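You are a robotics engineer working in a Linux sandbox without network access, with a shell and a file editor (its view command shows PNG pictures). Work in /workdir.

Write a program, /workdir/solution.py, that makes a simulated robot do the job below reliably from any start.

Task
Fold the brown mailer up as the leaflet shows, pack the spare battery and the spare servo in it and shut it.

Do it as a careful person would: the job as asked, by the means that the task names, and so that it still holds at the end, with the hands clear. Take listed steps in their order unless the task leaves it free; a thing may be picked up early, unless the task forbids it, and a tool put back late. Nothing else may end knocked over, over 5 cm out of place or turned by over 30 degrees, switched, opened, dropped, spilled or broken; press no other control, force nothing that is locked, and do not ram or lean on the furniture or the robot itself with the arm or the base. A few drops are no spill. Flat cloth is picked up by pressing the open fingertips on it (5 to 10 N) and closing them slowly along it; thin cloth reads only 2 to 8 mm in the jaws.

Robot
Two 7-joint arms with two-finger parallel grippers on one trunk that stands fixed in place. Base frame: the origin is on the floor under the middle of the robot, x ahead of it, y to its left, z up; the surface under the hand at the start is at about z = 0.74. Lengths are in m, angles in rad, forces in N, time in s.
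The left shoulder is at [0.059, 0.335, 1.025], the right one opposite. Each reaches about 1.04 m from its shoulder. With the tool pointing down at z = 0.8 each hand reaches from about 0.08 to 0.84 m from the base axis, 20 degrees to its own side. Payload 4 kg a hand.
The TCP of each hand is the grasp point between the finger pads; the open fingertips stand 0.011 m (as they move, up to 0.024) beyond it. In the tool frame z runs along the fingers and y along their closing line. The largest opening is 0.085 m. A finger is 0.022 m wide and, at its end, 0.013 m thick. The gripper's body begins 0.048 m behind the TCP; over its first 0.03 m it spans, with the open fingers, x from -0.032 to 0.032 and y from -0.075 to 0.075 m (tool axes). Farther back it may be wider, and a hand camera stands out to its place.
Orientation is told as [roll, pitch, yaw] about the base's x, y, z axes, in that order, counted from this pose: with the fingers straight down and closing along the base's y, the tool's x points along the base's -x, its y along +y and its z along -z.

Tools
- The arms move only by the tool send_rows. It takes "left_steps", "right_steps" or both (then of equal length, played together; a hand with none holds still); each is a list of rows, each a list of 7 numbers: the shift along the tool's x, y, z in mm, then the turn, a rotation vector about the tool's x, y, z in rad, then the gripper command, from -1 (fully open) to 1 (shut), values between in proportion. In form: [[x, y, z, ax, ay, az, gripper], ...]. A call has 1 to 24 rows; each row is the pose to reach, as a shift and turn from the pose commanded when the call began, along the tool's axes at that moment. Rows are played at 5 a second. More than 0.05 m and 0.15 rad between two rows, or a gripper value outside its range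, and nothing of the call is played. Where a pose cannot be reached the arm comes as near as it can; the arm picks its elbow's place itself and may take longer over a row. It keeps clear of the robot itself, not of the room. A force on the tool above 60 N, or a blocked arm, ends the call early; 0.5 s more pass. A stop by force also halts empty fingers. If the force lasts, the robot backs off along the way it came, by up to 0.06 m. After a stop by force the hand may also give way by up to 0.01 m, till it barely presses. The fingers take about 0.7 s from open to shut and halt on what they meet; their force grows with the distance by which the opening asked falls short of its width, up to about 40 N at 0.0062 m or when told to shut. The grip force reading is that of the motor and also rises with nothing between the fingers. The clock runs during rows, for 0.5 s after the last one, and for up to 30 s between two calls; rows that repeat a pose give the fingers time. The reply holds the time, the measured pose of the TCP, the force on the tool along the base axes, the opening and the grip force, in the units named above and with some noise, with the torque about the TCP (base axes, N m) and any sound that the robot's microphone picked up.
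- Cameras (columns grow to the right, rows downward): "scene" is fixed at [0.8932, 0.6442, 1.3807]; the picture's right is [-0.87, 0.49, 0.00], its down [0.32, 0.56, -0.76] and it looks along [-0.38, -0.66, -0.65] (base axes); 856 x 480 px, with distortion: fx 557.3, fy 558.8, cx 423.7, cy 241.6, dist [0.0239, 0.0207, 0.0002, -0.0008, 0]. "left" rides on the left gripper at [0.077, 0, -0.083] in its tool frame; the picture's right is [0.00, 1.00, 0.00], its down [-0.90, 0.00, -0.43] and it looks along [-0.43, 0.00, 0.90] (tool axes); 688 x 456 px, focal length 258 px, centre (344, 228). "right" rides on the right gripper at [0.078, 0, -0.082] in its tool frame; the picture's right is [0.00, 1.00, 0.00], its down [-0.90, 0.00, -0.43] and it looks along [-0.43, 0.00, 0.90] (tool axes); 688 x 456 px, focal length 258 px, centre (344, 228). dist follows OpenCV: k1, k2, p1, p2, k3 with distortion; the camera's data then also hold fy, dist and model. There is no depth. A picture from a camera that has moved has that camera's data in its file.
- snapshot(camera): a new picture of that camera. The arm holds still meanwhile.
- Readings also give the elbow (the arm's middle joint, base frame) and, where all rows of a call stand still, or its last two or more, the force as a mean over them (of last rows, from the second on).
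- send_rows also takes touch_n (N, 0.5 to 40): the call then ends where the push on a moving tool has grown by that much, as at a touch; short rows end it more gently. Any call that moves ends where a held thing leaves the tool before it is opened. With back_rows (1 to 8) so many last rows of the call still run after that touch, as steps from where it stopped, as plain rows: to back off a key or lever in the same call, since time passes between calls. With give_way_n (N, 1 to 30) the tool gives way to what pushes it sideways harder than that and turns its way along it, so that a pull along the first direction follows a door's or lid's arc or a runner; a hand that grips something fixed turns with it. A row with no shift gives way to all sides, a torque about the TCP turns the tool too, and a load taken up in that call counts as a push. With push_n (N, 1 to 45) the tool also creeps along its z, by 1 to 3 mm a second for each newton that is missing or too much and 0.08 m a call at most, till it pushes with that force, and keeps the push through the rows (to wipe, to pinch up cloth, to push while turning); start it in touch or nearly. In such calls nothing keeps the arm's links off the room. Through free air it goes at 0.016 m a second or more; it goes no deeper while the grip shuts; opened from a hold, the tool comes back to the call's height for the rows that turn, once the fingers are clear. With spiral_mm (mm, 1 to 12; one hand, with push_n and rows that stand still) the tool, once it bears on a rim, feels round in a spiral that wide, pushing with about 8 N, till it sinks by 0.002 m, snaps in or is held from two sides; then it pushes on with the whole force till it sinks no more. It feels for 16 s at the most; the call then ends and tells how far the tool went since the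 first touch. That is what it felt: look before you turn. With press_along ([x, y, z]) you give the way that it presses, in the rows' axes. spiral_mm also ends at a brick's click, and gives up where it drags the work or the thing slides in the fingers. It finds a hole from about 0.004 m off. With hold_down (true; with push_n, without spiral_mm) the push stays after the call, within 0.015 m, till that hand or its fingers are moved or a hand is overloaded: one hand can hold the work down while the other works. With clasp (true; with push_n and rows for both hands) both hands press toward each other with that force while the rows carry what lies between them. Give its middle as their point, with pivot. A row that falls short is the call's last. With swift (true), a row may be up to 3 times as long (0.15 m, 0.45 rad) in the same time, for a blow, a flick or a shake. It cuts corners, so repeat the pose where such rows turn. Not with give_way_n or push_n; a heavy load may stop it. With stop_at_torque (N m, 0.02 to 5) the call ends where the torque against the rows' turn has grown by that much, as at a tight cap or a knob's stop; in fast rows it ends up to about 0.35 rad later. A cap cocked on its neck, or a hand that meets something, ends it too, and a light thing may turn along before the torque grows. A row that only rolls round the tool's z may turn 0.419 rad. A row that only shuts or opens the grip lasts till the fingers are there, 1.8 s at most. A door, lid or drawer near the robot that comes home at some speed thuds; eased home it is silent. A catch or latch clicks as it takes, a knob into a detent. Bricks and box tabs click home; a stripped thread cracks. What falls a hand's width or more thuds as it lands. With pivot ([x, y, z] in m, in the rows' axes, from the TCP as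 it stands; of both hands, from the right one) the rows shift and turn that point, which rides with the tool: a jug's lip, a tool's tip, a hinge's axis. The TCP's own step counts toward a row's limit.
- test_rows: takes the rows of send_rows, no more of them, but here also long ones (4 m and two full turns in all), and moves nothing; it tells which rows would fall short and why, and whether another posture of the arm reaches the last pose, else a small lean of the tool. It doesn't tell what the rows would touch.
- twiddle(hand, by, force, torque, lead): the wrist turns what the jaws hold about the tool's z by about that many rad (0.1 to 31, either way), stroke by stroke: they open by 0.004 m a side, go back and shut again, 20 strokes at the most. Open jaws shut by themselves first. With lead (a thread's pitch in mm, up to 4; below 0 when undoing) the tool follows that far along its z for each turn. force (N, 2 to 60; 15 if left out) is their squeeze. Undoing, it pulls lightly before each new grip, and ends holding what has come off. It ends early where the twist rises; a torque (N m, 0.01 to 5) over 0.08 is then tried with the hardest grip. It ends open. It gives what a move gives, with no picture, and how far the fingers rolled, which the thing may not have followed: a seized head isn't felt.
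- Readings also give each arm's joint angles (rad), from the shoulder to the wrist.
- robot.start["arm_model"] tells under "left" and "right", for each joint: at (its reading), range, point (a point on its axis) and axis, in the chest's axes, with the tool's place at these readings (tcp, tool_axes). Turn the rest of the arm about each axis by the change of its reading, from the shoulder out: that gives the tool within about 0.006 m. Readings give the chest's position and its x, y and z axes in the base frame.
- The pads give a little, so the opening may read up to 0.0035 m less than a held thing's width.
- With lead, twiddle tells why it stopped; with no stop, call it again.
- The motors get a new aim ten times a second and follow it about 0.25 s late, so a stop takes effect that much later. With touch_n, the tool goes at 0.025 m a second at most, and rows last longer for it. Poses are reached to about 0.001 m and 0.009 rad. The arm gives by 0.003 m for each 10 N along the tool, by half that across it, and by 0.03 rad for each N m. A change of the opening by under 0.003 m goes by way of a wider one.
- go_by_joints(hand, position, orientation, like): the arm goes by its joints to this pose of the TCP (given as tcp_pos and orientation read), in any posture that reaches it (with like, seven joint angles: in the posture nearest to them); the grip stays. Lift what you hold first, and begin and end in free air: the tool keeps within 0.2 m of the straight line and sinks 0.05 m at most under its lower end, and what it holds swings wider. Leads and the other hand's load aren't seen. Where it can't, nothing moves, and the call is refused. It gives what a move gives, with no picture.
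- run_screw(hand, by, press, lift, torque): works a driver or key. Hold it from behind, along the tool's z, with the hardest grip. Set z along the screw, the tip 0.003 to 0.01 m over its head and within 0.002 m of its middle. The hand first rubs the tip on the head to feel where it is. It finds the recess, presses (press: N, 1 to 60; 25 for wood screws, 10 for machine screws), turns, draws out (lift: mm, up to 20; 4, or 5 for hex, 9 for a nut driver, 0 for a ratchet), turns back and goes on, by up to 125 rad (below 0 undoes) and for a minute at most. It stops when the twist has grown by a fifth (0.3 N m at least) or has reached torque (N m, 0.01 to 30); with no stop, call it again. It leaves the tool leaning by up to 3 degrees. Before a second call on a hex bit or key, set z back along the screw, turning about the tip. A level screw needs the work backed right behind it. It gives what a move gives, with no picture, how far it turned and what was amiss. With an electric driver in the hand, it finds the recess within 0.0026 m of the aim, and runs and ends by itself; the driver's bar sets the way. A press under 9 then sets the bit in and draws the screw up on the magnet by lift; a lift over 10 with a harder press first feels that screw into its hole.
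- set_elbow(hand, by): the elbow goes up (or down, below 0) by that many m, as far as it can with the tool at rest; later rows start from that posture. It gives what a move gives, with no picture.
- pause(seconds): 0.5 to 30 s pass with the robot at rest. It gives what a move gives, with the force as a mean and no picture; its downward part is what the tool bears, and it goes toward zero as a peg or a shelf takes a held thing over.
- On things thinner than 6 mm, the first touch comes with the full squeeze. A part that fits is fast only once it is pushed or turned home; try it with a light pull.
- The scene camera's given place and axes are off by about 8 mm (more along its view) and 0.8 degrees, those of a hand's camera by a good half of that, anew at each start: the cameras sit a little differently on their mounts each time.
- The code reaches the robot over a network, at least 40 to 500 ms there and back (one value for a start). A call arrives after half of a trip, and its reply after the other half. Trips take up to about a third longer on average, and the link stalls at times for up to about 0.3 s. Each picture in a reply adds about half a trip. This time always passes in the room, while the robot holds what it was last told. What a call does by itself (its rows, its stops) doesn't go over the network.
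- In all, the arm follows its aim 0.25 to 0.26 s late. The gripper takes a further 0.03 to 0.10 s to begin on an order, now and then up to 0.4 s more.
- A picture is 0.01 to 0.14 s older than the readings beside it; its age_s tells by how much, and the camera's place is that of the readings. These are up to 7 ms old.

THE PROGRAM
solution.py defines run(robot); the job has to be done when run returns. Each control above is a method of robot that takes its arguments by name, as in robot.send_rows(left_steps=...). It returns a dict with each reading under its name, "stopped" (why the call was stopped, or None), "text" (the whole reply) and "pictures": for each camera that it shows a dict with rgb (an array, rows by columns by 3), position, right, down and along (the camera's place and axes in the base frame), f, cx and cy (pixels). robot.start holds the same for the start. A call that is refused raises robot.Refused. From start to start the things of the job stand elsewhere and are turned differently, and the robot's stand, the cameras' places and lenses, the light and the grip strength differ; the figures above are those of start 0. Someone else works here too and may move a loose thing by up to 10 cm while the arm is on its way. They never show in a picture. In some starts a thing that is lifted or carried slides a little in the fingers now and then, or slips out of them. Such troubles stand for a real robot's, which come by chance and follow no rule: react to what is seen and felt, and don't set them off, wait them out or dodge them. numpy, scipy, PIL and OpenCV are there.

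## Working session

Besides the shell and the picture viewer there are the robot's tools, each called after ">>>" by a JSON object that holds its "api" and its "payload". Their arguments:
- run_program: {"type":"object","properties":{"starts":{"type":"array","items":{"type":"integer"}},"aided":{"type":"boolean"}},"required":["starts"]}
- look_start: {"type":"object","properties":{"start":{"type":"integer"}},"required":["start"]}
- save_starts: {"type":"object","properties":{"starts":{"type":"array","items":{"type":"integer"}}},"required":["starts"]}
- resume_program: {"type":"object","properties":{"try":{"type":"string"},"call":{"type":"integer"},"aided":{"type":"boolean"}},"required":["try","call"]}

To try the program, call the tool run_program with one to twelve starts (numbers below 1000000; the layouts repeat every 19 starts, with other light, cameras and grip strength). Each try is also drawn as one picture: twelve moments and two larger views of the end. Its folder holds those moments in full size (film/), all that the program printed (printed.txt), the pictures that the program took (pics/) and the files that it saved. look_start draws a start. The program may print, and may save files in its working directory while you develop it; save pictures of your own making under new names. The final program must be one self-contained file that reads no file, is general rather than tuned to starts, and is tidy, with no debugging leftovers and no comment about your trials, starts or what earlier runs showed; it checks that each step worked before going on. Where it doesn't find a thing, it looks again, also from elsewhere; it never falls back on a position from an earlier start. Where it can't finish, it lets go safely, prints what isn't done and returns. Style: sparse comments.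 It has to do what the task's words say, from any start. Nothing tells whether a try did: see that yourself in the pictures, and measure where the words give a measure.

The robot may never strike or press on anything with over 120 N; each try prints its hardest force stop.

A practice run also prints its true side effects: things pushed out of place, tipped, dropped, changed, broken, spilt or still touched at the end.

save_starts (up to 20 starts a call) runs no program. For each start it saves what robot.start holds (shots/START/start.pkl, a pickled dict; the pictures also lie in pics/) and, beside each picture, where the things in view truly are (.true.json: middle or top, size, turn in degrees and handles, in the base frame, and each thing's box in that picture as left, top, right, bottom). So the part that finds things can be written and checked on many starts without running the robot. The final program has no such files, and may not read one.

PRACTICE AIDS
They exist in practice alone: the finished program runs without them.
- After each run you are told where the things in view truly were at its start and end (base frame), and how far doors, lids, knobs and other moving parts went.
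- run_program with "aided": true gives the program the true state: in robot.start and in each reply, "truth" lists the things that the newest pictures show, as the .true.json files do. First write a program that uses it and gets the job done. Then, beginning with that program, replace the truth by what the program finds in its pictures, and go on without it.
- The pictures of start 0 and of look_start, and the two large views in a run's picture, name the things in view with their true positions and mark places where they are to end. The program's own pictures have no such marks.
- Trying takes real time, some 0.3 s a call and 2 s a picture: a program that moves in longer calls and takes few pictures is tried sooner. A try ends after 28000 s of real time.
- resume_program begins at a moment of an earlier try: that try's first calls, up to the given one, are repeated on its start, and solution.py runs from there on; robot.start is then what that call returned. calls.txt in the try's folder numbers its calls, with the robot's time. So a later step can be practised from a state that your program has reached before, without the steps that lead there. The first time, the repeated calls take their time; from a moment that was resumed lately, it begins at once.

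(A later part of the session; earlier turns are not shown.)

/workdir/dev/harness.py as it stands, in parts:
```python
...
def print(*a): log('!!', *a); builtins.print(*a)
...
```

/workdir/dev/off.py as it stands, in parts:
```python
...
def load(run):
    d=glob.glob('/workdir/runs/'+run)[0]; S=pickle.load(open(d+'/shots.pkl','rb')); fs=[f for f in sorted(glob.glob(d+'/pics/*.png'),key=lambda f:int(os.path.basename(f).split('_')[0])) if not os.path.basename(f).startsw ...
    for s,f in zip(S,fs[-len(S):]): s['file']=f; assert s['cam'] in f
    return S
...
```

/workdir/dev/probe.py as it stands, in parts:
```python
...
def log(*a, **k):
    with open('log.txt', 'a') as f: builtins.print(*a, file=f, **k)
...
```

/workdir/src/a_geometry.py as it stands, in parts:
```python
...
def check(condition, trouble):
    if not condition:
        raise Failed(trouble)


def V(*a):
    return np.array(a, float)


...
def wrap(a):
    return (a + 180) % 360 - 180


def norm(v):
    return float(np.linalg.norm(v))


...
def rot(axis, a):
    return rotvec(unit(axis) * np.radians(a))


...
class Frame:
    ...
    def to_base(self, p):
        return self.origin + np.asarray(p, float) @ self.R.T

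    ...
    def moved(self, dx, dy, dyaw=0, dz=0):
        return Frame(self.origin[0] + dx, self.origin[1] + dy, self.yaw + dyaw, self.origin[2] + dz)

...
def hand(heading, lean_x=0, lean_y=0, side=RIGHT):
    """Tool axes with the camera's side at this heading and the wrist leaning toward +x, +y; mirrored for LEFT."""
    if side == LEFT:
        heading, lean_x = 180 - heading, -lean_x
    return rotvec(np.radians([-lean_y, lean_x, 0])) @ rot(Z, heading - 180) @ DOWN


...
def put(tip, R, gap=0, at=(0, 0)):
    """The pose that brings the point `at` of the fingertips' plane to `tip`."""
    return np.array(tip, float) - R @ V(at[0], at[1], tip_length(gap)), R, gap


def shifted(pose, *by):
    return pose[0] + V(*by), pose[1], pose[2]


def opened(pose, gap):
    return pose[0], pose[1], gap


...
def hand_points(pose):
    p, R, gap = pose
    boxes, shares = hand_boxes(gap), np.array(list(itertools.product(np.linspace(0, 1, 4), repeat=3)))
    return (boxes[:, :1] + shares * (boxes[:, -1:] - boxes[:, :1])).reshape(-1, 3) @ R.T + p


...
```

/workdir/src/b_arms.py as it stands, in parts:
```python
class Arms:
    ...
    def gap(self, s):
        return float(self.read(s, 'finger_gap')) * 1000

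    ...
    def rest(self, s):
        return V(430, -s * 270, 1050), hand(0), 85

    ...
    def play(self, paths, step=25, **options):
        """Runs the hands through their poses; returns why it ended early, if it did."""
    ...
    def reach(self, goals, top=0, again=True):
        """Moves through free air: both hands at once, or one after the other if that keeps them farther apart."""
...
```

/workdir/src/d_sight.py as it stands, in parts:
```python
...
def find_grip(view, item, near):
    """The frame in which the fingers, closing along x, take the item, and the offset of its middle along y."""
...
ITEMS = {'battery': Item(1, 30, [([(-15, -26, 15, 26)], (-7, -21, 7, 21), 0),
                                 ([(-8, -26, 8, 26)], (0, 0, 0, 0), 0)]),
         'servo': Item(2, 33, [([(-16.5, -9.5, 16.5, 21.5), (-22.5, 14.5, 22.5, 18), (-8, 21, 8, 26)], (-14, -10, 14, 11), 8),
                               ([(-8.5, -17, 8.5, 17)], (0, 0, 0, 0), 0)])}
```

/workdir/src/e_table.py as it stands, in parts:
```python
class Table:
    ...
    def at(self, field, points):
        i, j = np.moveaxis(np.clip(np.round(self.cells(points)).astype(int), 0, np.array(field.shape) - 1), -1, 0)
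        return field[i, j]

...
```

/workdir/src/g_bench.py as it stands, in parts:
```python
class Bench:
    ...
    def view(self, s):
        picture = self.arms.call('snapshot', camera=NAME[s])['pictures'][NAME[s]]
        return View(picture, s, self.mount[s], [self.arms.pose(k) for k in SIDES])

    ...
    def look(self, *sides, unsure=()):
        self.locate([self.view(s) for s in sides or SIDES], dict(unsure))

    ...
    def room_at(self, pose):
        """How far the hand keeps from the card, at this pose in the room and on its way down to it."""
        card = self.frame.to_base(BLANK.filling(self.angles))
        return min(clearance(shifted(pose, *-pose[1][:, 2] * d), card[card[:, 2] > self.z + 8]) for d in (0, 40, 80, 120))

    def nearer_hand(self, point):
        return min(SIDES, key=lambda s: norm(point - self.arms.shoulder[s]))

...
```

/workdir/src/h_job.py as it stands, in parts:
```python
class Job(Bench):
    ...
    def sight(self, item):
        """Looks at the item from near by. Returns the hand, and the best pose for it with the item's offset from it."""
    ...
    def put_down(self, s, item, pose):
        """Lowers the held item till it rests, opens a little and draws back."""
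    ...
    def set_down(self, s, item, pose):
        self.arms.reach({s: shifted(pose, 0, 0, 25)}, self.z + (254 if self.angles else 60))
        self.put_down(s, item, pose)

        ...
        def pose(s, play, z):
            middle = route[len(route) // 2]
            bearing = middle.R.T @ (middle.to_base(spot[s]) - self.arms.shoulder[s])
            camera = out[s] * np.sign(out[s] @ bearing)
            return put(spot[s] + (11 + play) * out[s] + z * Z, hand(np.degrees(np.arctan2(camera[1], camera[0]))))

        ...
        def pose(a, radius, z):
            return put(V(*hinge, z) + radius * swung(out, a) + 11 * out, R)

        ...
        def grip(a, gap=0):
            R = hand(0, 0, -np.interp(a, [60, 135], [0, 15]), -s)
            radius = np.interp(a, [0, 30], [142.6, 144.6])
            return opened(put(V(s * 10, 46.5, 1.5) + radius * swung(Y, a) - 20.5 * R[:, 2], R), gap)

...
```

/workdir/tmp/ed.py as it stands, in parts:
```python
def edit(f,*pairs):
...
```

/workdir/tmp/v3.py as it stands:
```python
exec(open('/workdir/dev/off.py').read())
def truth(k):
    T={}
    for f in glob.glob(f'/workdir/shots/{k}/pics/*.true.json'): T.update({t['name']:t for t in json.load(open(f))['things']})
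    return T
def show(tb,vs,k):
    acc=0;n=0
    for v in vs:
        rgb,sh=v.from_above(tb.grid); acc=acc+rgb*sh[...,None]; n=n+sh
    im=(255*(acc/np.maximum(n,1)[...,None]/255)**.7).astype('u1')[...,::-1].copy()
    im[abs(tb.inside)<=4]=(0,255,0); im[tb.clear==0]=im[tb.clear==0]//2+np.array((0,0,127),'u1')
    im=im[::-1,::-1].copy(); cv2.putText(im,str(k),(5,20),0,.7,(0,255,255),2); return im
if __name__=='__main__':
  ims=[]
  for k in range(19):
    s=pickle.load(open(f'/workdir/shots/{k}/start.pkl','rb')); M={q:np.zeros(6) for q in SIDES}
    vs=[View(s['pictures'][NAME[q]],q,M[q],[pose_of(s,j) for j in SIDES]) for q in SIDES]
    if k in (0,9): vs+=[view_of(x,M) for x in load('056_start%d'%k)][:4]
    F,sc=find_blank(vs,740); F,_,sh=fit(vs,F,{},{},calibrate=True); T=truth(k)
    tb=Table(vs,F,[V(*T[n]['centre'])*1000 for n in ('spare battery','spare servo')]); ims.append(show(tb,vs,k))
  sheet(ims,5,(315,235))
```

```bash
cd /workdir; cat dev/harness.py dev/probe.py r.sh b.sh tmp/g.sh tmp/lk.py tmp/ed.py; cat dev/off.py; ls runs | tail -30
```

```text
import sys, traceback, zlib, base64, copy
TN = {'front': 'front wall', 'back': 'back wall', 'lid': 'lid', 'tuck': 'tuck flap'}
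for _s in SIDES:
    for _a, _b in (('front ear', 'front ear'), ('back ear', 'back ear'), ('outer', 'outer wall'), ('top', 'wall top'), ('inner', 'inner wall'), ('wing', 'lid wing')): TN[_a, _s] = NAME[_s] + ' ' + _b
def short(n): return n[:2].upper() if isinstance(n, str) else NAME[n[1]][0] + ''.join(w[0] for w in n[0].split()).upper()
PIV = {'back wall': (0, 46.5), 'front wall': (0, -46.5), 'left outer wall': (-78.3, 0), 'right outer wall': (78.3, 0), 'brown mailer': (0, 0)}
def true_state(T):
    ang = {k: T[n]['now'] for k, n in TN.items() if n in T}
    if 'brown mailer' not in T: return None, ang
    yaw = T['brown mailer']['yaw']; R = rot(Z, yaw)[:2, :2]
    o = np.mean([V(*T[n].get('pivot', T[n]['centre'])[:2]) * 1000 - R @ p for n, p in PIV.items() if n in T], 0)
    return Frame(*o, yaw, 740), ang
OVERRIDE = True; STOP_AT = None; STATE = None
def fresh(spy, n): return {t['name'].replace('brown mailer ', ''): t for s in spy.shots[-n:] for t in s['truth'] or []}
def where():
    f = sys._getframe(2); out = []
    while f and len(out) < 2:
        if f.f_code.co_name not in ('look', 'arrive', 'move', 'reach', 'attempt', 'run', 'play', 'locate', 'call', 'raise_elbow', 'unwind', 'bear'): out.append('%s:%d' % (f.f_code.co_name, f.f_lineno))
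        f = f.f_back
    return out[0] if out else ''
class DevJob(Job):
    looks = []
    def locate(self, views, unsure):
        spy = self.arms.robot; T = fresh(spy, len(views)); F, A = true_state(T); bad = None; t0 = time.process_time()
        self.looks.append(dict(shots=list(range(len(spy.shots) - len(views), len(spy.shots))), frame=(*self.frame.origin[:2], self.frame.yaw, self.z), angles=dict(self.angles), unsure=unsure, mount=copy.deepcopy(self.mount), where=where(), tag=spy.tag))
        pickle.dump(self.looks, open('looks.pkl', 'wb'))
        try: Job.locate(self, views, unsure)
        except Failed as e: bad = e
        msg = '  look%d n=%d %s %s' % (len(self.looks) - 1, spy.n, where(), bad or '')
        if F: msg += ' (%.0f %.0f %.0f) err %.1f %.1f %.1f' % (*F.origin[:2], F.yaw, *F.from_base(self.frame.origin)[:2], wrap(self.frame.yaw - F.yaw)) + (' TILT %s' % T['brown mailer']['tilt'] if T['brown mailer']['tilt'] > 1 else '')
        else: msg += ' est (%.0f %.0f %.0f)' % (*self.frame.origin[:2], self.frame.yaw); A = A or {k: self.angles[k] for k in unsure if k in self.angles}
        msg += ' | ' + ' '.join('%s%s=%.0f' % ('?' * (k in unsure), short(k), a) + ('[%.0f]' % self.angles.get(k, 0) if abs(a - self.angles.get(k, 0)) > (3 if k in unsure else 8) else '') for k, a in A.items() if abs(a) > 1.5 or k in unsure or abs(self.angles.get(k, 0)) > 8)
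        if OVERRIDE and F:
            if bad or F.apart(self.frame) > 4.5: self.frame = F; msg += ' FRAME!'
            for k, a in A.items():
                if abs(a - self.angles.get(k, 0)) > (6 if k in unsure or k == 'back' else 12): self.angles[k] = a; msg += ' %s!' % short(k)
        elif bad: log(msg); raise bad
        log(msg)
    def find_items(self, views):
        try: Job.find_items(self, views)
        except Failed as e:
            log('  ITEMS', e)
            if not OVERRIDE: raise
        T = fresh(self.arms.robot, len(views)); msg = '  items'
        for k in sorted(ITEMS.keys() - self.packed.keys()):
            t = T.get('spare ' + k)
            if t:
                c = V(*t['centre']) * 1000; e = norm((self.items.get(k, c + 999) - c)[:2]); msg += ' %s %s m%s yaw %.0f tilt %s err %.0f' % (k, c, self.frame.from_base(c)[:2], wrap(t['yaw'] - self.frame.yaw), t['tilt'], e)
                if e > 20 and OVERRIDE: self.items[k] = V(*c[:2], self.z + 12); msg += ' ITEM!'
            else: msg += ' %s %s' % (k, self.items.get(k))
        log(msg)
    def pick(self, s, item, pose):
        t = fresh(self.arms.robot, 1).get('spare ' + item); e = t and (self.items[item] - V(*t['centre']) * 1000, t['yaw'], t['tilt'])
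        log('  pick', item, NAME[s], e); Job.pick(self, s, item, pose); log('  picked gap %.1f' % self.arms.gap(s))
    def peer_in(self, item):
        n = len(self.looks); r = Job.peer_in(self, item); t = fresh(self.arms.robot, 2).get('spare ' + item)
        if len(self.looks) > n: log('  peer', item, r, self.packed, self.frame.from_base(self.items[item]), t and (self.frame.from_base(V(*t['centre']) * 1000), wrap(t['yaw'] - self.frame.yaw), t['tilt']))
        return r
    def attempt(self, name, stage, *args):
        spy = self.arms.robot; spy.tag = name + str(list(args)); k = [x[1:] for x in self.stages()].index((stage, *args))
        log('== %d %s call %d t=%.0f' % (k, spy.tag, spy.moved, spy.last['clock']))
        st = {a: b for a, b in self.__dict__.items() if a != 'arms'}; st['frame'] = self.frame and (*self.frame.origin[:2], self.frame.yaw, self.z)
        st['places'] = [(*f.origin[:2], f.yaw, self.z) for f in getattr(self, 'places', [])]
        st['table'] = self.table and (self.table.inside.astype('i2'), self.table.clear.astype('i2')); st['aim'] = self.arms.aim
        open('state%d.txt' % k, 'w').write('%d %s' % (spy.moved, base64.b64encode(zlib.compress(pickle.dumps((k, st)))).decode()))
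        if k == STOP_AT: return False
        ok = Job.attempt(self, name, stage, *args)
        if k == 0 and ok: log('  z %.1f' % self.z, 'places', [f.origin[:2] for f in self.places], 'mount', self.mount)
        return ok
_play = Arms.play
def play(self, paths, step=25, **o):
    h0 = len(self.heard); r = _play(self, paths, step, **o); heard = self.heard[h0:]; f = {s: self.force(s) for s in SIDES}
    if r and 'as was asked' not in r or heard or max(norm(f[s]) for s in paths) > 4 and 'push_n' not in o:
        log('     n=%d %s' % (self.robot.n, where()), ' '.join('%s%s g%.0f' % (NAME[s][0], f[s].round(), self.gap(s)) for s in SIDES if norm(f[s]) > 2.5), (r or '')[:60], heard)
    return r
Arms.play = play
_call = Arms.call
def call(self, tool, **k):
    if tool in ('go_by_joints', 'set_elbow'): log('     %s %s %s' % (tool, k['hand'], where()), np.degrees(self.read(SIDES[k['hand'] == 'left'], 'joint angles')).round(), end=' ')
    r = _call(self, tool, **k)
    if tool in ('go_by_joints', 'set_elbow'): log(np.degrees(self.read(SIDES[k['hand'] == 'left'], 'joint angles')).round(), r['stopped'] or '')
    return r
Arms.call = call
def print(*a): log('!!', *a); builtins.print(*a)
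def run(robot):
    job = DevJob(Spy(robot)); stages = job.stages()
    if STATE:
        k, st = pickle.loads(zlib.decompress(base64.b64decode(STATE))); stages = stages[k:]; job.arms.aim = st.pop('aim')
        tb = Table.__new__(Table); tb.grid = table_grid(st['z'], 4); tb.inside, tb.clear = (x.astype('f4') for x in st['table'])
        job.__dict__.update(st, frame=Frame(*st['frame']), places=[Frame(*p) for p in st['places']], table=tb)
    try:
        while stages and job.attempt(*stages[0]): stages.pop(0)
    except Exception: log(traceback.format_exc()); raise
    job.let_go(); job.arms.robot.snapshot(camera='scene'); T = job.arms.robot.T
    log('END', 'not done: ' + stages[0][0] if stages else 'DONE', 't=%.0f' % job.arms.robot.last['clock'], ' '.join('%s=%.0f' % (short(k), a) for k, a in true_state(T)[1].items()))
import builtins, pickle, time
np.set_printoptions(precision=1, suppress=True, linewidth=200)
def log(*a, **k):
    with open('log.txt', 'a') as f: builtins.print(*a, file=f, **k)
class Spy:
    "dev only: records replies, truth and the hands' poses per picture"
    def __init__(s, robot): s.r = robot; s.start = robot.start; s.Refused = robot.Refused; s.last = robot.start; s.shots = []; s.T = {}; s.n = 0; s.moved = 0; s.tag = ''; s.note(robot.start)
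    def note(s, r):
        for t in r.get('truth') or []: s.T[t['name'].replace('brown mailer ', '')] = dict(t, at=s.last['clock'])
    def __getattr__(s, name):
        def call(**kw):
            r = getattr(s.r, name)(**kw); s.n += 1
            if name == 'snapshot':
                s.note(r); cam = kw['camera']
                s.shots.append(dict(cam=cam, n=s.n, tag=s.tag, truth=r.get('truth'), pic={k: v for k, v in r['pictures'][cam].items() if k != 'rgb'},
                                    reply={k: v for k, v in s.last.items() if k not in ('pictures', 'text', 'truth', 'arm_model')}))
                pickle.dump(s.shots, open('shots.pkl', 'wb'))
            else:
                s.last = r; s.moved = s.n if name == "send_rows" else s.moved
                open('replies.txt', 'a').write('--- %d %s %s %s\n%s\n' % (s.n, s.tag, name, {k: (len(v) if k.endswith('steps') else v) for k, v in kw.items()}, r['text']))
            return r
        return call
#!/bin/bash
# r.sh [-r RUN STAGE] ["python statements"]: build the dev program
cd /workdir; : > dev/opt.py
if [ "$1" = -r ]; then read n st < runs/$2/state$3.txt; echo "STATE = '$st'" >> dev/opt.py; echo "resume $2 call $n"; shift 3; fi
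echo "$1" >> dev/opt.py; ./b.sh probe harness opt
#!/bin/bash
cd /workdir; F=""; for n in "$@"; do F="$F dev/$n.py"; done; cat src/*.py $F > solution.py; python3 -m py_compile solution.py && python3 -m pyflakes solution.py 2>/dev/null
#!/bin/bash
# g.sh RUN from-stage to-stage [drop regex]
sed -n "/^== $2 /,/^== $3 /p" /workdir/runs/$1/log.txt | sed -E "s/^ +//; s/ (${4:-XX})=-?[0-9]+(\[-?[0-9]+\])?//g; s/look([0-9]+) n=/L\1 /; s/^n=//; s/\. +/ /g; s/\.\]/]/g; s/\[ +/[/g; s/:[0-9]+ / /" | cut -c1-170
"lk.py RUN look..: overlay of truth/estimate on the views of these looks"
exec(open('/workdir/dev/off.py').read()); src=open('/workdir/dev/harness.py').read(); exec(src[:src.index('OVERRIDE =')])
import functools
@functools.lru_cache(None)
def data(run): return load(run),pickle.load(open(glob.glob('/workdir/runs/'+run)[0]+'/looks.pkl','rb'))
def case(run,k):
    S,L=data(run); l=L[k]; vs=[view_of(S[i],l['mount']) for i in l['shots']]
    T={t['name'].replace('brown mailer ',''):t for i in l['shots'] for t in S[i]['truth'] or []}
    b=Bench.__new__(Bench); b.frame=Frame(*l['frame']); b.angles=dict(l['angles']); b.z=l['frame'][3]
    return b,vs,l,true_state(T)
if __name__=='__main__':
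    ims=[]
    for a in sys.argv[1:]:
        run,k=a.split(':'); b,vs,l,(F,A)=case(run,int(k))
        try: b.locate(vs,l['unsure'])
        except Failed as e: print(e)
        print(a,l['where'],{short(k):(round(b.angles[k]),A.get(k)) for k in l['unsure']})
        ims+=[overlay(v,b.frame,b.angles) for v in vs]
    sheet(ims,2,(688,456)) if len(ims)<=4 else sheet(ims,4,(430,285))
def edit(f,*pairs):
    import glob
    p=glob.glob('/workdir/src/%s*.py'%f)[0] if len(f)==1 else f; s=open(p).read()
    for a,b in zip(pairs[::2],pairs[1::2]):
        if isinstance(a,tuple):
            i=s.index(a[0]); j=s.index(a[1],i); s=s[:i]+b+s[j:]
        else:
            assert s.count(a)==1,(s.count(a),a); s=s.replace(a,b)
    open(p,'w').write(s)
import glob,pickle,json,os,sys,time
for f in sorted(glob.glob('/workdir/src/*.py')): exec(compile(open(f).read(),f,'exec'))
np.set_printoptions(precision=1,suppress=True,linewidth=200)
def pose_of(reply,s):
    a=Arms.__new__(Arms); a.reply=reply; return a.pose(s)
def load(run):
    d=glob.glob('/workdir/runs/'+run)[0]; S=pickle.load(open(d+'/shots.pkl','rb')); fs=[f for f in sorted(glob.glob(d+'/pics/*.png'),key=lambda f:int(os.path.basename(f).split('_')[0])) if not os.path.basename(f).startswith('000')]
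    for s,f in zip(S,fs[-len(S):]): s['file']=f; assert s['cam'] in f
    return S
def view_of(s,mounts):
    side=RIGHT if s['cam']=='right' else LEFT
    return View(dict(s['pic'],rgb=cv2.imread(s['file'])[...,::-1]),side,mounts[side],[pose_of(s['reply'],k) for k in SIDES])
def overlay(v,F,ang,k=1):
    im=cv2.resize(np.ascontiguousarray((255*(v.rgb[...,::-1]/255)**.8).astype('u1')),None,fx=k,fy=k); im[cv2.resize(v.room,None,fx=k,fy=k)==0,0]=120
    p,a,o,free,uv,n=v.edges(F,ang)
    for q,f in zip(uv,free): cv2.circle(im,tuple(np.round((q+.5)*k-.5).astype(int)),1,(0,255,0) if f else (255,0,255),-1)
    return im
def sheet(ims,cols=3,size=(516,342)):
    ims=[cv2.resize(i,size,interpolation=cv2.INTER_AREA) for i in ims]
    while len(ims)%cols: ims.append(ims[0]*0)
    cv2.imwrite('/workdir/tmp/a.png',np.vstack([np.hstack(ims[i:i+cols]) for i in range(0,len(ims),cols)]))
def thing(T,n): return next((t for t in T if t['name']==n),None)
046_start18
047_start18
048_start18
049_start18
050_start18
051_start18
052_start18
053_start18
054_start18
055_start18
056_start0
056_start9
057_start0
057_start16
057_start18
057_start5
058_start0
058_start18
058_start20
058_start21
058_start22
058_start23
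058_start25
058_start9
059_start18
059_start21
059_start22
059_start25
059_start26
059_start9
```

```bash
cd /workdir; tmp/g.sh 059_start9 10 99 'FR|BA|LI|TU|[lr][A-Z]+' | head -50; grep -n "pick\|items" runs/059_start9/log.txt | cut -c1-220; cat tmp/v7.py; ls runs/059_start9 runs/059_start9/film
```

```text
== 10 packing the battery['battery'] call 295 t=599
L49 300 hold_front  (473 -32 -89) err -0.4 -0.5 -0.2 |
L50 307 hold_front  (440 9 -90) err -0.4 -0.0 -0.2 |
L51 312 overview  (439 10 -90) err -0.0 -1.4 0.2 |
items battery [541 -295 748] m[305.8 102.1] yaw -171 tilt 0 err 7 servo [645 -406 749] m[417.2 205.7] yaw -143 tilt 0 err 5
pick battery right (array([-2 ,  0 ,  3.9]), 99.0, 0)
picked gap 30.2
L52 322 pack  (439 10 -90) err 2.1 -1.4 -0.5 |
set_elbow right peer_in [73 41 47 78 -30 74 -114] [58 36 19 77 -12 69 -128] 
L53 331 peer_in  (439 10 -90) err 1.9 -1.3 -0.1 |
peer battery True {'battery': np.float64(-27.02557538538949)} [-27 10.9  15 ] (array([-27.5,  11 ,  11.1]), np.float64(-89.86640287700286), 0)
== 11 packing the servo['servo'] call 328 t=666
L54 336 overview  (439 10 -90) err 0.5 -1.4 0.1 |
items servo [645 -406 749] m[416.4 206.4] yaw -143 tilt 0 err 5
pick servo right (array([-0.2,  1 ,  2.9]), 127.0, 0)
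340 pick r[-4 3 2] g54 stopped in row 4 (right hand): the force on the tool passed  
341 pick r[-3 2 2] g54 stopped in row 3 (right hand): the force on the tool changed 
!! packing the servo: a finger came down on the servo
L55 347 overview  (439 10 -90) err 0.4 -1.4 0.0 |
L56 350 overview  (439 10 -90) err 0.2 -1.3 0.1 |
items servo [645 -406 749] m[416.3 206.9] yaw -143 tilt 0 err 5
pick servo right (array([-0.2, -0 ,  2.9]), 127.0, 0)
354 pick r[-8 1 1] g55  
!! packing the servo: a finger came down on the servo
L57 361 overview  (439 10 -90) err 0.1 -1.9 0.2 |
L58 364 overview  (439 10 -90) err 0.2 -1.7 0.1 |
items servo [645 -406 749] m[416.5 206.9] yaw -143 tilt 0 err 5
pick servo right (array([-0.2, -0 ,  2.9]), 127.0, 0)
!! packing the servo: a finger came down on the servo
L59 375 overview  (439 10 -90) err 0.2 -1.5 0.1 |
L60 378 overview  (439 10 -90) err 0.2 -1.4 0.2 |
items servo [645 -406 749] m[416.8 206.2] yaw -143 tilt 0 err 5
pick servo right (array([-0.2, -0 ,  2.9]), 127.0, 0)
!! packing the servo: a finger came down on the servo
END not done: packing the servo t=755
2:  items battery [411. -47. 748.] m[121.9 217.3] yaw -58 tilt 0 err 5 servo [ 389. -161.  749.] m[ 94.9 330.2] yaw -33 tilt 0 err 1
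6:  items battery [411. -47. 748.] m[122.  217.4] yaw -58 tilt 0 err 3 servo [ 389. -161.  749.] m[ 95.1 330.3] yaw -33 tilt 0 err 1
7:  pick battery right (array([-1. , -1. ,  3.9]), 98.0, 0)
8:  picked gap 29.9
10:  items battery [ 541. -295.  748.] m[-98.8 389.2] yaw -57 tilt 0 err 3 servo [ 389. -161.  749.] m[ 95.  329.9] yaw -33 tilt 0 err 1
11:  pick servo right (array([-0.7,  0.6,  2.9]), 123.0, 0)
12:  picked gap 35.4
15:  items battery [ 541. -295.  748.] m[-98.7 390.3] yaw -57 tilt 0 err 11 servo [ 645. -406.  749.] m[-239.1  448.8] yaw -29 tilt 0 err 5
20:  items battery [ 541. -295.  748.] m[236.3 222. ] yaw -138 tilt 0 err 7 servo [ 645. -406.  749.] m[273.4 369.5] yaw -110 tilt 0 err 2
43:  items battery [ 541. -295.  748.] m[236.9 140.4] yaw -170 tilt 0 err 3 servo [ 645. -406.  749.] m[345.6 246.9] yaw -142 tilt 0 err 135 ITEM!
96:  items battery [ 541. -295.  748.] m[305.8 102.1] yaw -171 tilt 0 err 7 servo [ 645. -406.  749.] m[417.2 205.7] yaw -143 tilt 0 err 5
97:  pick battery right (array([-2. ,  0. ,  3.9]), 99.0, 0)
98:  picked gap 30.2
105:  items servo [ 645. -406.  749.] m[416.4 206.4] yaw -143 tilt 0 err 5
106:  pick servo right (array([-0.2,  1. ,  2.9]), 127.0, 0)
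107:     n=340 pick:1087 r[-4.  3.  2.] g54 stopped in row 4 (right hand): the force on the tool passed  
108:     n=341 pick:1089 r[-3.  2.  2.] g54 stopped in row 3 (right hand): the force on the tool changed 
112:  items servo [ 645. -406.  749.] m[416.3 206.9] yaw -143 tilt 0 err 5
113:  pick servo right (array([-0.2, -0. ,  2.9]), 127.0, 0)
114:     n=354 pick:1087 r[-8.  1.  1.] g55  
118:  items servo [ 645. -406.  749.] m[416.5 206.9] yaw -143 tilt 0 err 5
119:  pick servo right (array([-0.2, -0. ,  2.9]), 127.0, 0)
123:  items servo [ 645. -406.  749.] m[416.8 206.2] yaw -143 tilt 0 err 5
124:  pick servo right (array([-0.2, -0. ,  2.9]), 127.0, 0)
__name__='x'
exec(open('/workdir/tmp/v3.py').read())
ims=[]
for run in sys.argv[1:]:
    S=load(run); M={q:np.zeros(6) for q in SIDES}; vs=[view_of(s,M) for s in S[:6]]
    F,sc=find_blank(vs[:4],740); F,_,sh=fit(vs,F,{},{},spans=(14,14,8,5,3,3),calibrate=True)
    it=[find_item(vs,n,F) for n in ITEMS]; tb=Table(vs,F,it); im=cv2.resize(show(tb,vs,run[4:]),None,fx=2,fy=2)
    k=int(run.split('start')[1])%19; st=pickle.load(open(f'/workdir/shots/{k}/start.pkl','rb')); P=tb.work_places(Arms(type('R',(),dict(start=st))))
    for f,c,m in zip(P,((255,0,0),(0,255,255)),(999,100)):
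        for p in tb.cells(f.to_base(BLANK.points[BLANK.points[:,1]<m])): cv2.circle(im,(int(im.shape[1]-p[1]*2),int(im.shape[0]-p[0]*2)),1,c,-1)
    print(run,[f.origin[:2] for f in P]); ims.append(im)
sheet(ims,4,(420,313))
runs/059_start9:
calls.txt
film
film.png
log.txt
looks.pkl
pics
printed.txt
replies.txt
shots.pkl
solution.py
state0.txt
state1.txt
state10.txt
state11.txt
state2.txt
state3.txt
state4.txt
state5.txt
state6.txt
state7.txt
state8.txt
state9.txt

runs/059_start9/film:
00_0s.png
01_27s.png
02_65s.png
03_95s.png
04_126s.png
05_190s.png
06_244s.png
07_347s.png
08_429s.png
09_534s.png
10_739s.png
11_755s.png
```

```bash
cd /workdir; python3 - <<'E'
import cv2,numpy as np
a=[cv2.imread('runs/059_start9/film/%s.png'%n) for n in ('00_0s','10_739s')]
cv2.imwrite('tmp/a.png',np.hstack([cv2.resize(i,(800,int(800*i.shape[0]/i.shape[1]))) for i in a]))
E
sed -n '/^--- 340 /,/^--- 342 /p' runs/059_start9/replies.txt | cut -c1-260 | head -40; python3 - <<'E'
import json,glob
for k in (0,9,1,3):
  T=json.load(open(glob.glob('/workdir/shots/%d/pics/*scene*.true.json'%k)[0]))
  T=T if isinstance(T,list) else T.get('things',T)
  print(k,[(t['name'],t.get('centre'),t.get('size'),t.get('yaw')) for t in T if 'mailer ' not in t['name']])
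E
```

```text
--- 340 packing the servo['servo'] send_rows {'right_steps': 4}
clock: 684.0
left_tcp_pos: [0.4317, 0.2694, 1.0502]
left_orientation: [-0.003, -0.002, -3.14]
left_ft_force: [0.2, -1.2, 0.0]
left_ft_torque: [0.0, 0.01, 0.05]
left_finger_gap: 0.0846
left_grasp_force: 0.0
left_joint angles: [0.592, 0.182, 0.522, 1.663, -0.091, 1.323, -0.054]
left_elbow: [0.1294, 0.2919, 1.44]
right_tcp_pos: [0.6575, -0.3812, 0.8357]
right_orientation: [0.07, -0.098, -2.459]
right_ft_force: [-3.6, 3.4, 1.7]
right_ft_torque: [-0.14, -0.15, 0.08]
right_finger_gap: 0.054
right_grasp_force: 0.1
right_joint angles: [0.019, 0.895, 0.099, 1.155, 0.044, 1.119, 0.71]
right_elbow: [0.3859, -0.3293, 1.2892]
right joints allow a turn about the tool's z of: [4.363, -2.793]
chest position: [-0.0002, 0.0, 1.0246]
chest axes: [[1.0, 0.0, 0.0001], [0.0, 1.0, -0.0001], [-0.0001, 0.0001, 1.0]]
stops so far: 1, the hardest at 60 N
stopped in row 4 (right hand): the force on the tool passed its limit at 60 N (the readings are from after the stop); the commanded pose is now the measured one
--- 341 packing the servo['servo'] send_rows {'right_steps': 14, 'touch_n': 5}
clock: 685.1
left_tcp_pos: [0.4317, 0.2693, 1.0502]
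left_orientation: [-0.003, -0.002, -3.14]
left_ft_force: [-0.4, -0.2, 0.4]
left_ft_torque: [0.01, 0.0, -0.02]
left_finger_gap: 0.0846
left_grasp_force: 0.0
left_joint angles: [0.592, 0.182, 0.522, 1.663, -0.091, 1.323, -0.054]
left_elbow: [0.1294, 0.2919, 1.44]
right_tcp_pos: [0.6563, -0.3811, 0.8354]
right_orientation: [0.066, -0.1, -2.456]
right_ft_force: [-2.9, 2.4, 2.1]
right_ft_torque: [-0.12, -0.1, 0.04]
right_finger_gap: 0.0545
right_grasp_force: 0.0
right_joint angles: [0.017, 0.895, 0.096, 1.157, 0.044, 1.122, 0.714]
0 [('brown mailer', [0.591, 0.149, 0.741], [0.156, 0.093, 0.003], -142.0), ('spare battery', [0.586, -0.105, 0.748], [0.052, 0.03, 0.016], 123.0), ('spare servo', [0.492, -0.068, 0.749], [0.045, 0.037, 0.017], 160.0), ('red plug', [0.446, -0.38, 0.746], [0.013, 0.013, 0.046], -45.0), ('yellow plug', [0.489, -0.42, 0.746], [0.017, 0.013, 0.049], -45.0), ('blue plug', [0.531, -0.463, 0.746], [0.017, 0.013, 0.049], -45.0)]
9 [('brown mailer', [0.612, 0.101, 0.741], [0.156, 0.093, 0.003], 156.0), ('spare battery', [0.411, -0.047, 0.748], [0.052, 0.03, 0.016], 98.0), ('spare servo', [0.389, -0.161, 0.749], [0.045, 0.037, 0.017], 123.0), ('red plug', [0.446, -0.38, 0.746], [0.013, 0.013, 0.046], -45.0)]
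1 [('brown mailer', [0.347, 0.021, 0.741], [0.156, 0.093, 0.003], -122.0), ('spare battery', [0.392, -0.21, 0.748], [0.052, 0.03, 0.016], -49.0), ('spare servo', [0.307, -0.291, 0.749], [0.045, 0.037, 0.017], -175.0), ('red plug', [0.584, -0.453, 0.746], [0.013, 0.013, 0.046], 0.0), ('yellow plug', [0.643, -0.451, 0.746], [0.017, 0.013, 0.049], 0.0), ('blue plug', [0.703, -0.451, 0.746], [0.017, 0.013, 0.049], 0.0)]
3 [('brown mailer', [0.369, 0.219, 0.741], [0.156, 0.093, 0.003], -114.0), ('spare battery', [0.471, 0.017, 0.748], [0.052, 0.03, 0.016], -103.0), ('spare servo', [0.286, -0.054, 0.749], [0.045, 0.037, 0.017], -134.0), ('plug-in relay', [0.348, 0.618, 0.755], [0.028, 0.013, 0.031], -97.0)]
```

View /workdir/tmp/a.png

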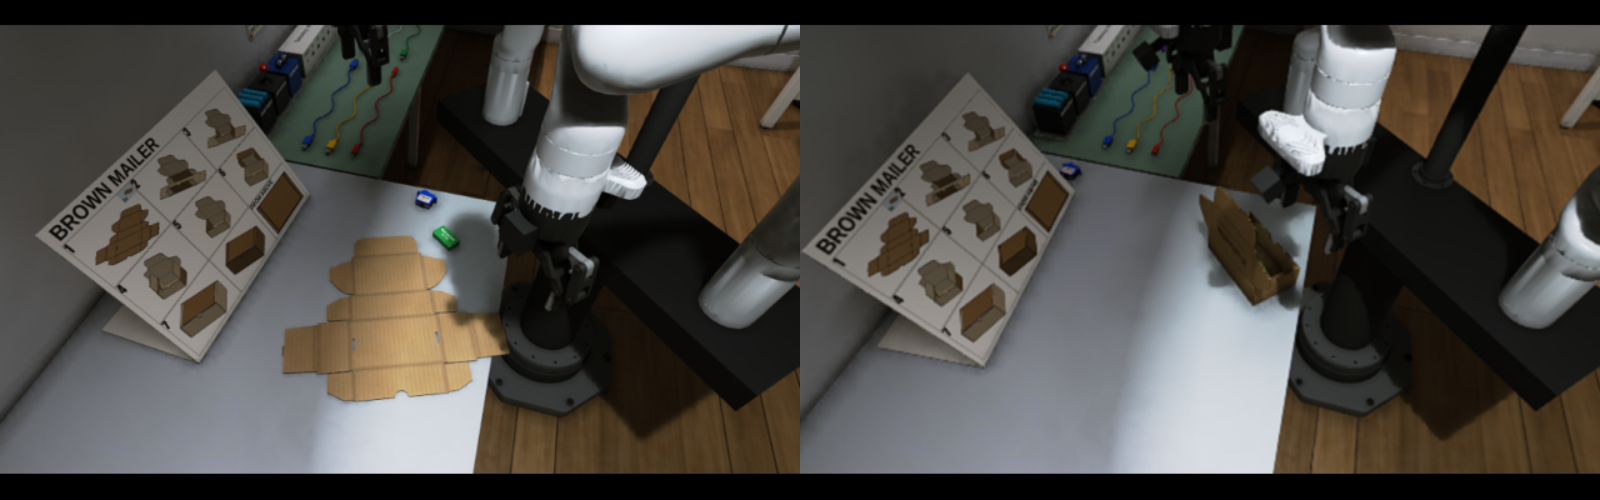

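```bash
cd /workdir/tmp; python3 - <<'E'
from ed import edit
edit('e','''    def work_places(''','''    def crowding(self, pose):
        """How much of the hand is over or close to something that stands on the table."""
        points = hand_points(pose)
        return np.maximum(15 - self.at(self.clear, points[points[:, 2] < self.grid[0, 0, 2] + 290]), 0).sum() / 100

    def work_places(''',
'''        cost = np.maximum(-np.array(margins), 0).sum(0) + .03 * np.linalg.norm(places - item, axis=2)
''','''        cost = np.maximum(-np.array(margins), 0).sum(0) + .03 * np.linalg.norm(places - item, axis=2)
        cost += .2 * np.maximum(120 - self.clear, 0)
''')
edit('h',('    def sight(','    def put_down('),'''    def sight(self, item):
        """Looks at the item from near by. Returns the hand, and the best pose for it with the item's offset from it."""
        spot = self.items[item]
        s, near = self.nearer_hand(spot), self.angles and norm(spot - self.frame.to_base((0, 50, 0))) < 240
        heading = 180 - s * 80
        hovers = [put(spot + (200 if near else 110) * Z - 45 * hand(a)[:, 0], hand(a), 70) for a in heading + s * V(0, 50, -50, 100)]
        self.arms.reach({s: min(hovers, key=self.table.crowding), -s: self.arms.rest(-s)}, self.z + (230 if self.angles else 35))
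        found = find_grip(self.view(s), item, spot)
        check(found, f'the {item} has moved')
        ways = sorted([found, (found[0].moved(0, 0, 180), -found[1])], key=lambda way: abs(wrap(way[0].yaw - 90 - heading)))
        ways = [(grip.pose(opened(put((0, 0, 5.5), hand(-90, lean, -8)), ITEMS[item].width + 22)), offset)
                for lean in (0, 12, -12) for grip, offset in ways]
        self.items[item] = found[0].to_base((0, found[1], 12))
        return s, *min(ways, key=lambda way: max(self.table.crowding(way[0]), 1) + near * max(8 - self.room_at(way[0]), 0))

    def pick(self, s, item, pose):
        self.arms.reach({s: shifted(pose, *-120 * pose[1][:, 2])})
        self.holding[s] = pose[2]
        check(not self.arms.play({s: [shifted(pose, *-22 * pose[1][:, 2])]}), f'the hand met something over the {item}')
        check(not self.arms.play({s: [pose]}, step=5, touch_n=5), f'a finger came down on the {item}')
        self.arms.play({s: [opened(pose, gap) for gap in (pose[2] - 16, pose[2] - 22, 0, 0)]})
        check(self.arms.gap(s) > 10, f'the {item} was not gripped')
        self.carried = s, item, self.arms.aim[s]
        self.arms.play({s: [shifted(self.arms.aim[s], *-d * pose[1][:, 2]) for d in (5, 25)]})

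''','''                s, pose, _ = self.sight(item)
                self.pick(s, item, pose)
                self.set_down(s, item, opened(shifted(pose, *place - self.items[item]), 0))
''','''                s, pose, _ = self.sight(item)
                self.pick(s, item, pose)
                turns = [rot(Z, a) for a in (0, 45, -45, 90, -90, 135, -135, 180)]
                poses = [(place + R @ (pose[0] - self.items[item]), R @ pose[1], 0) for R in turns]
                self.set_down(s, item, min(poses, key=self.table.crowding))
''',"self.nearer_hand(spot), self.angles and norm","self.nearer_hand(spot), bool(self.angles) and norm")
E
cat v3.py | head -30; python3 v7.py 059_start9 058_start0 059_start22 059_start26
```

```text
exec(open('/workdir/dev/off.py').read())
def truth(k):
    T={}
    for f in glob.glob(f'/workdir/shots/{k}/pics/*.true.json'): T.update({t['name']:t for t in json.load(open(f))['things']})
    return T
def show(tb,vs,k):
    acc=0;n=0
    for v in vs:
        rgb,sh=v.from_above(tb.grid); acc=acc+rgb*sh[...,None]; n=n+sh
    im=(255*(acc/np.maximum(n,1)[...,None]/255)**.7).astype('u1')[...,::-1].copy()
    im[abs(tb.inside)<=4]=(0,255,0); im[tb.clear==0]=im[tb.clear==0]//2+np.array((0,0,127),'u1')
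    im=im[::-1,::-1].copy(); cv2.putText(im,str(k),(5,20),0,.7,(0,255,255),2); return im
if __name__=='__main__':
  ims=[]
  for k in range(19):
    s=pickle.load(open(f'/workdir/shots/{k}/start.pkl','rb')); M={q:np.zeros(6) for q in SIDES}
    vs=[View(s['pictures'][NAME[q]],q,M[q],[pose_of(s,j) for j in SIDES]) for q in SIDES]
    if k in (0,9): vs+=[view_of(x,M) for x in load('056_start%d'%k)][:4]
    F,sc=find_blank(vs,740); F,_,sh=fit(vs,F,{},{},calibrate=True); T=truth(k)
    tb=Table(vs,F,[V(*T[n]['centre'])*1000 for n in ('spare battery','spare servo')]); ims.append(show(tb,vs,k))
  sheet(ims,5,(315,235))
059_start9 [array([415., -60.]), array([480., -30.]), array([440.,  10.])]
058_start0 [array([420., -60.]), array([485., -30.]), array([445.,  10.])]
059_start22 [array([335.,  20.]), array([450.,  10.]), array([440.,  10.])]
059_start26 [array([360.,  20.]), array([450.,  10.]), array([440.,  10.])]
```

View /workdir/tmp/a.png

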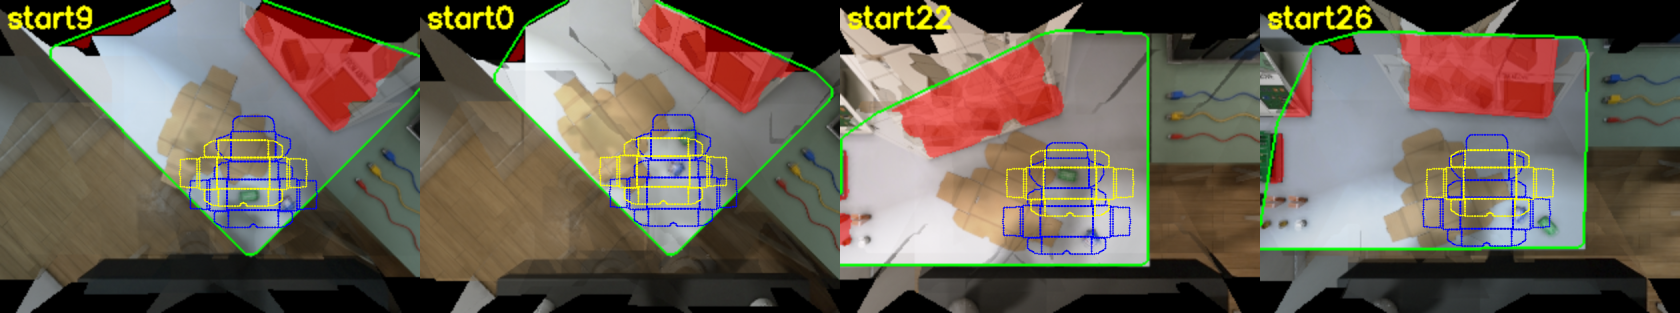

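```bash
cd /workdir; cat > tmp/st.py <<'E'
"st.py glob: per-place vision errors from the logs"
import re,glob,sys,collections,numpy as np
fr=collections.defaultdict(list); an=collections.defaultdict(list)
for g in sys.argv[1:]:
  for f in sorted(glob.glob('/workdir/runs/'+g+'/log.txt')):
    run=f.split('/')[-2]; stage=''
    for l in open(f):
        if l.startswith('=='): stage=l.split()[1]
        m=re.match(r'\s+look(\d+) n=\d+ (\w+):(\d+).*err (\S+) (\S+) (\S+)',l)
        if not m: continue
        e=np.hypot(float(m[4]),float(m[5]))+2.1*abs(float(m[6])); fr[m[2]].append((round(e,1),run+':'+m[1]))
        for a in re.finditer(r'\?(\w+)=(-?\d+)(?:\[(-?\d+)\])?',l):
            an[m[2],re.sub('^[lr]','',a[1])].append((int(a[3])-int(a[2]) if a[3] else 0,int(a[2]),run+':'+m[1]))
for k,v in fr.items(): v.sort(); print(k,len(v),'med',v[len(v)//2][0],'worst',[x for x in v[-4:] if x[0]>4])
for k,v in an.items(): v.sort(key=lambda x:abs(x[0])); print(k,len(v),'true %d..%d'%(min(x[1] for x in v),max(x[1] for x in v)),[x for x in v[-5:] if abs(x[0])>4])
E
python3 tmp/st.py '059*'
```

```text
overview 53 med 1.5 worst []
herd 26 med 1.0 worst []
hold_flat 18 med 1.3 worst []
raise_front 18 med 1.4 worst []
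bend_tuck 18 med 1.2 worst []
raise_back 6 med 1.6 worst []
hold_front 56 med 1.3 worst []
fold_ear 24 med 1.3 worst []
roll_side 12 med 1.1 worst []
raise_side 36 med 1.0 worst []
iron 12 med 1.5 worst []
hold_back 12 med 1.6 worst []
lock 12 med 2.0 worst []
pack 11 med 2.2 worst []
peer_in 11 med 2.1 worst [(np.float64(6.6), '059_start18:52'), (np.float64(15.3), '059_start22:53')]
hold_rim 30 med 1.6 worst []
inspect 20 med 1.4 worst []
('raise_front', 'FR') 12 true 20..86 []
('bend_tuck', 'TU') 12 true 16..51 []
('overview', 'BA') 3 true 76..76 []
('fold_ear', 'BA') 24 true 58..74 []
('fold_ear', 'FE') 12 true 96..98 [(-5, 97, '059_start21:21'), (-5, 97, '059_start22:23'), (-6, 96, '059_start25:20')]
('fold_ear', 'BE') 12 true 89..94 []
('roll_side', 'FE') 12 true 95..98 [(-5, 97, '059_start21:40')]
('roll_side', 'BE') 9 true 88..94 [(5, 93, '059_start25:29')]
('raise_side', 'I') 24 true 27..52 [(5, 51, '059_start18:32'), (-5, 29, '059_start22:44'), (5, 51, '059_start25:32'), (6, 50, '059_start21:33'), (6, 52, '059_start21:43')]
('raise_side', 'O') 7 true 49..50 []
('iron', 'BA') 12 true 60..88 []
('hold_back', 'BA') 6 true 88..89 []
('lock', 'O') 12 true 90..90 []
('inspect', 'W') 10 true 94..98 [(18, 96, '059_start21:54'), (18, 94, '059_start25:53'), (18, 96, '059_start26:61'), (19, 95, '059_start18:60'), (21, 95, '059_start21:59')]
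('inspect', 'TU') 5 true 53..55 []
('inspect', 'LI') 1 true 92..92 [(-7, 92, '059_start22:63')]
```

```bash
cd /workdir; python3 tmp/lk.py 059_start22:63 059_start25:62; grep -h "inspect.*LI\|^END" runs/059*/log.txt | cut -c1-200
```

```text
059_start22:63 inspect:960 {'LI': (85, 91.5)}
END DONE t=788 FR=85 BA=91 LI=92 TU=88 rFE=89 rBE=89 rO=90 rT=94 rI=86 rW=95 lFE=90 lBE=89 lO=90 lT=94 lI=85 lW=95
END DONE t=811 FR=89 BA=91 LI=92 TU=55 rFE=89 rBE=89 rO=90 rT=94 rI=85 rW=95 lFE=89 lBE=89 lO=90 lT=94 lI=85 lW=96
  look63 n=424 inspect:960  (447 10 -91) err 0.6 0.3 0.5 | FR=85 ?LI=92[85] TU=88 rFE=89 rO=90 rT=94 rI=85 rW=97 lFE=89 lBE=89 lO=90 lT=94 lI=85 lW=98 LI!
END DONE t=995 FR=85 BA=91 LI=92 TU=88 rFE=89 rBE=90 rO=90 rT=94 rI=85 rW=97 lFE=89 lBE=89 lO=90 lT=94 lI=85 lW=98
END DONE t=810 FR=85 BA=91 LI=92 TU=88 rFE=89 rBE=89 rO=90 rT=94 rI=86 rW=96 lFE=90 lBE=89 lO=90 lT=94 lI=85 lW=94
END DONE t=809 FR=85 BA=91 LI=90 TU=89 rFE=89 rBE=89 rO=90 rT=94 rI=85 rW=96 lFE=90 lBE=89 lO=90 lT=94 lI=85 lW=97
END not done: packing the servo t=755 FR=90 BA=88 LI=0 TU=5 rFE=89 rBE=89 rO=90 rT=94 rI=85 rW=0 lFE=89 lBE=89 lO=90 lT=95 lI=85 lW=0Traceback (most recent call last):
  File "/workdir/tmp/lk.py", line 14, in <module>
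    run,k=a.split(':'); b,vs,l,(F,A)=case(run,int(k))
                                     ~~~~^^^^^^^^^^^^
  File "/workdir/tmp/lk.py", line 7, in case
    S,L=data(run); l=L[k]; vs=[view_of(S[i],l['mount']) for i in l['shots']]
                     ~^^^
IndexError: list index out of range
```

View /workdir/tmp/a.png

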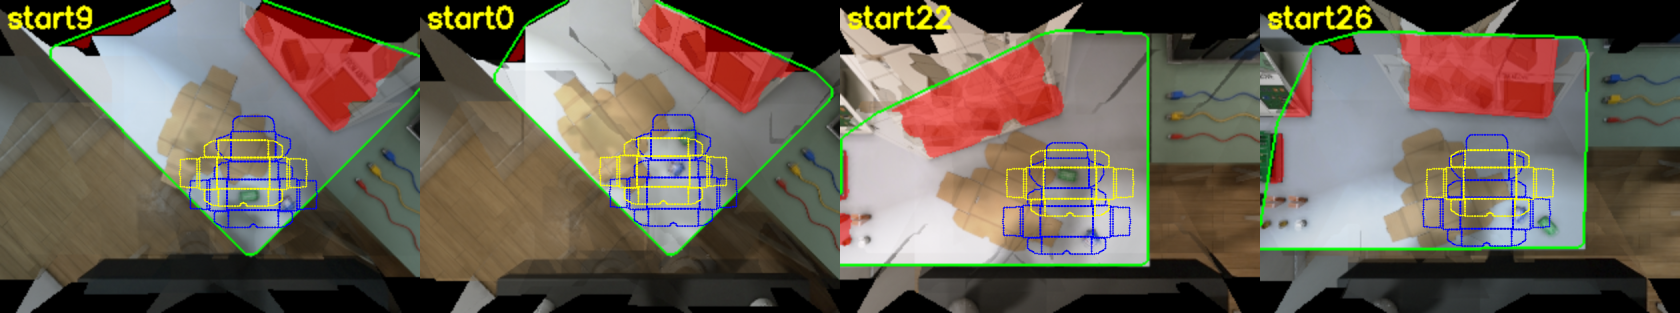

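```bash
cd /workdir; for r in 21 25; do tail -5 runs/059_start$r/log.txt | cut -c1-200; done; python3 tmp/lk.py 059_start22:63 059_start21:60
```

```text
  look59 n=370 inspect:960  (446 7 -91) err -0.1 0.1 1.0 | FR=90 BA=91 TU=55 rT=94 ?rW=95[116] lFE=90 lBE=90 lO=90 lT=94 lI=85 lW=96 rW!
== 15 shutting the lid[] call 368 t=759
  look60 n=374 hold_rim:1056  (446 7 -91) err 0.0 -1.0 0.9 | FR=90 BA=91 TU=55 rT=94 rW=95 lFE=90 lBE=90 lO=90 lT=94 lI=85 lW=96
  look61 n=387 inspect:960  (446 8 -90) err -1.1 -0.1 -0.0 | rFE=89 rBE=89 rO=90 rT=94 rI=85 rW=95 lFE=89 lBE=89 lO=90 lT=94 lI=85 lW=96
END DONE t=811 FR=89 BA=91 LI=92 TU=55 rFE=89 rBE=89 rO=90 rT=94 rI=85 rW=95 lFE=89 lBE=89 lO=90 lT=94 lI=85 lW=96
  look58 n=362 inspect:960  (451 6 -91) err -0.3 -0.7 -0.1 | FR=90 BA=90 TU=55 rT=94 ?rW=96[108] lFE=90 lBE=90 lO=90 lT=94 lI=85 lW=94 rW!
== 15 shutting the lid[] call 360 t=758
  look59 n=366 hold_rim:1056  (451 6 -91) err -0.1 -0.9 -0.1 | FR=90 BA=90 TU=55 rT=94 rW=96 lFE=90 lBE=90 lO=90 lT=94 lI=85 lW=94
  look60 n=379 inspect:960  (450 6 -90) err -0.4 -0.7 -0.2 | rFE=89 rBE=89 rO=90 rT=94 rI=86 rW=96 lFE=90 lBE=89[98] lO=90 lT=94 lI=85 lW=94
END DONE t=810 FR=85 BA=91 LI=92 TU=88 rFE=89 rBE=89 rO=90 rT=94 rI=86 rW=96 lFE=90 lBE=89 lO=90 lT=94 lI=85 lW=94
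059_start22:63 inspect:960 {'LI': (85, 91.5)}
059_start21:60 hold_rim:1056 {}
```

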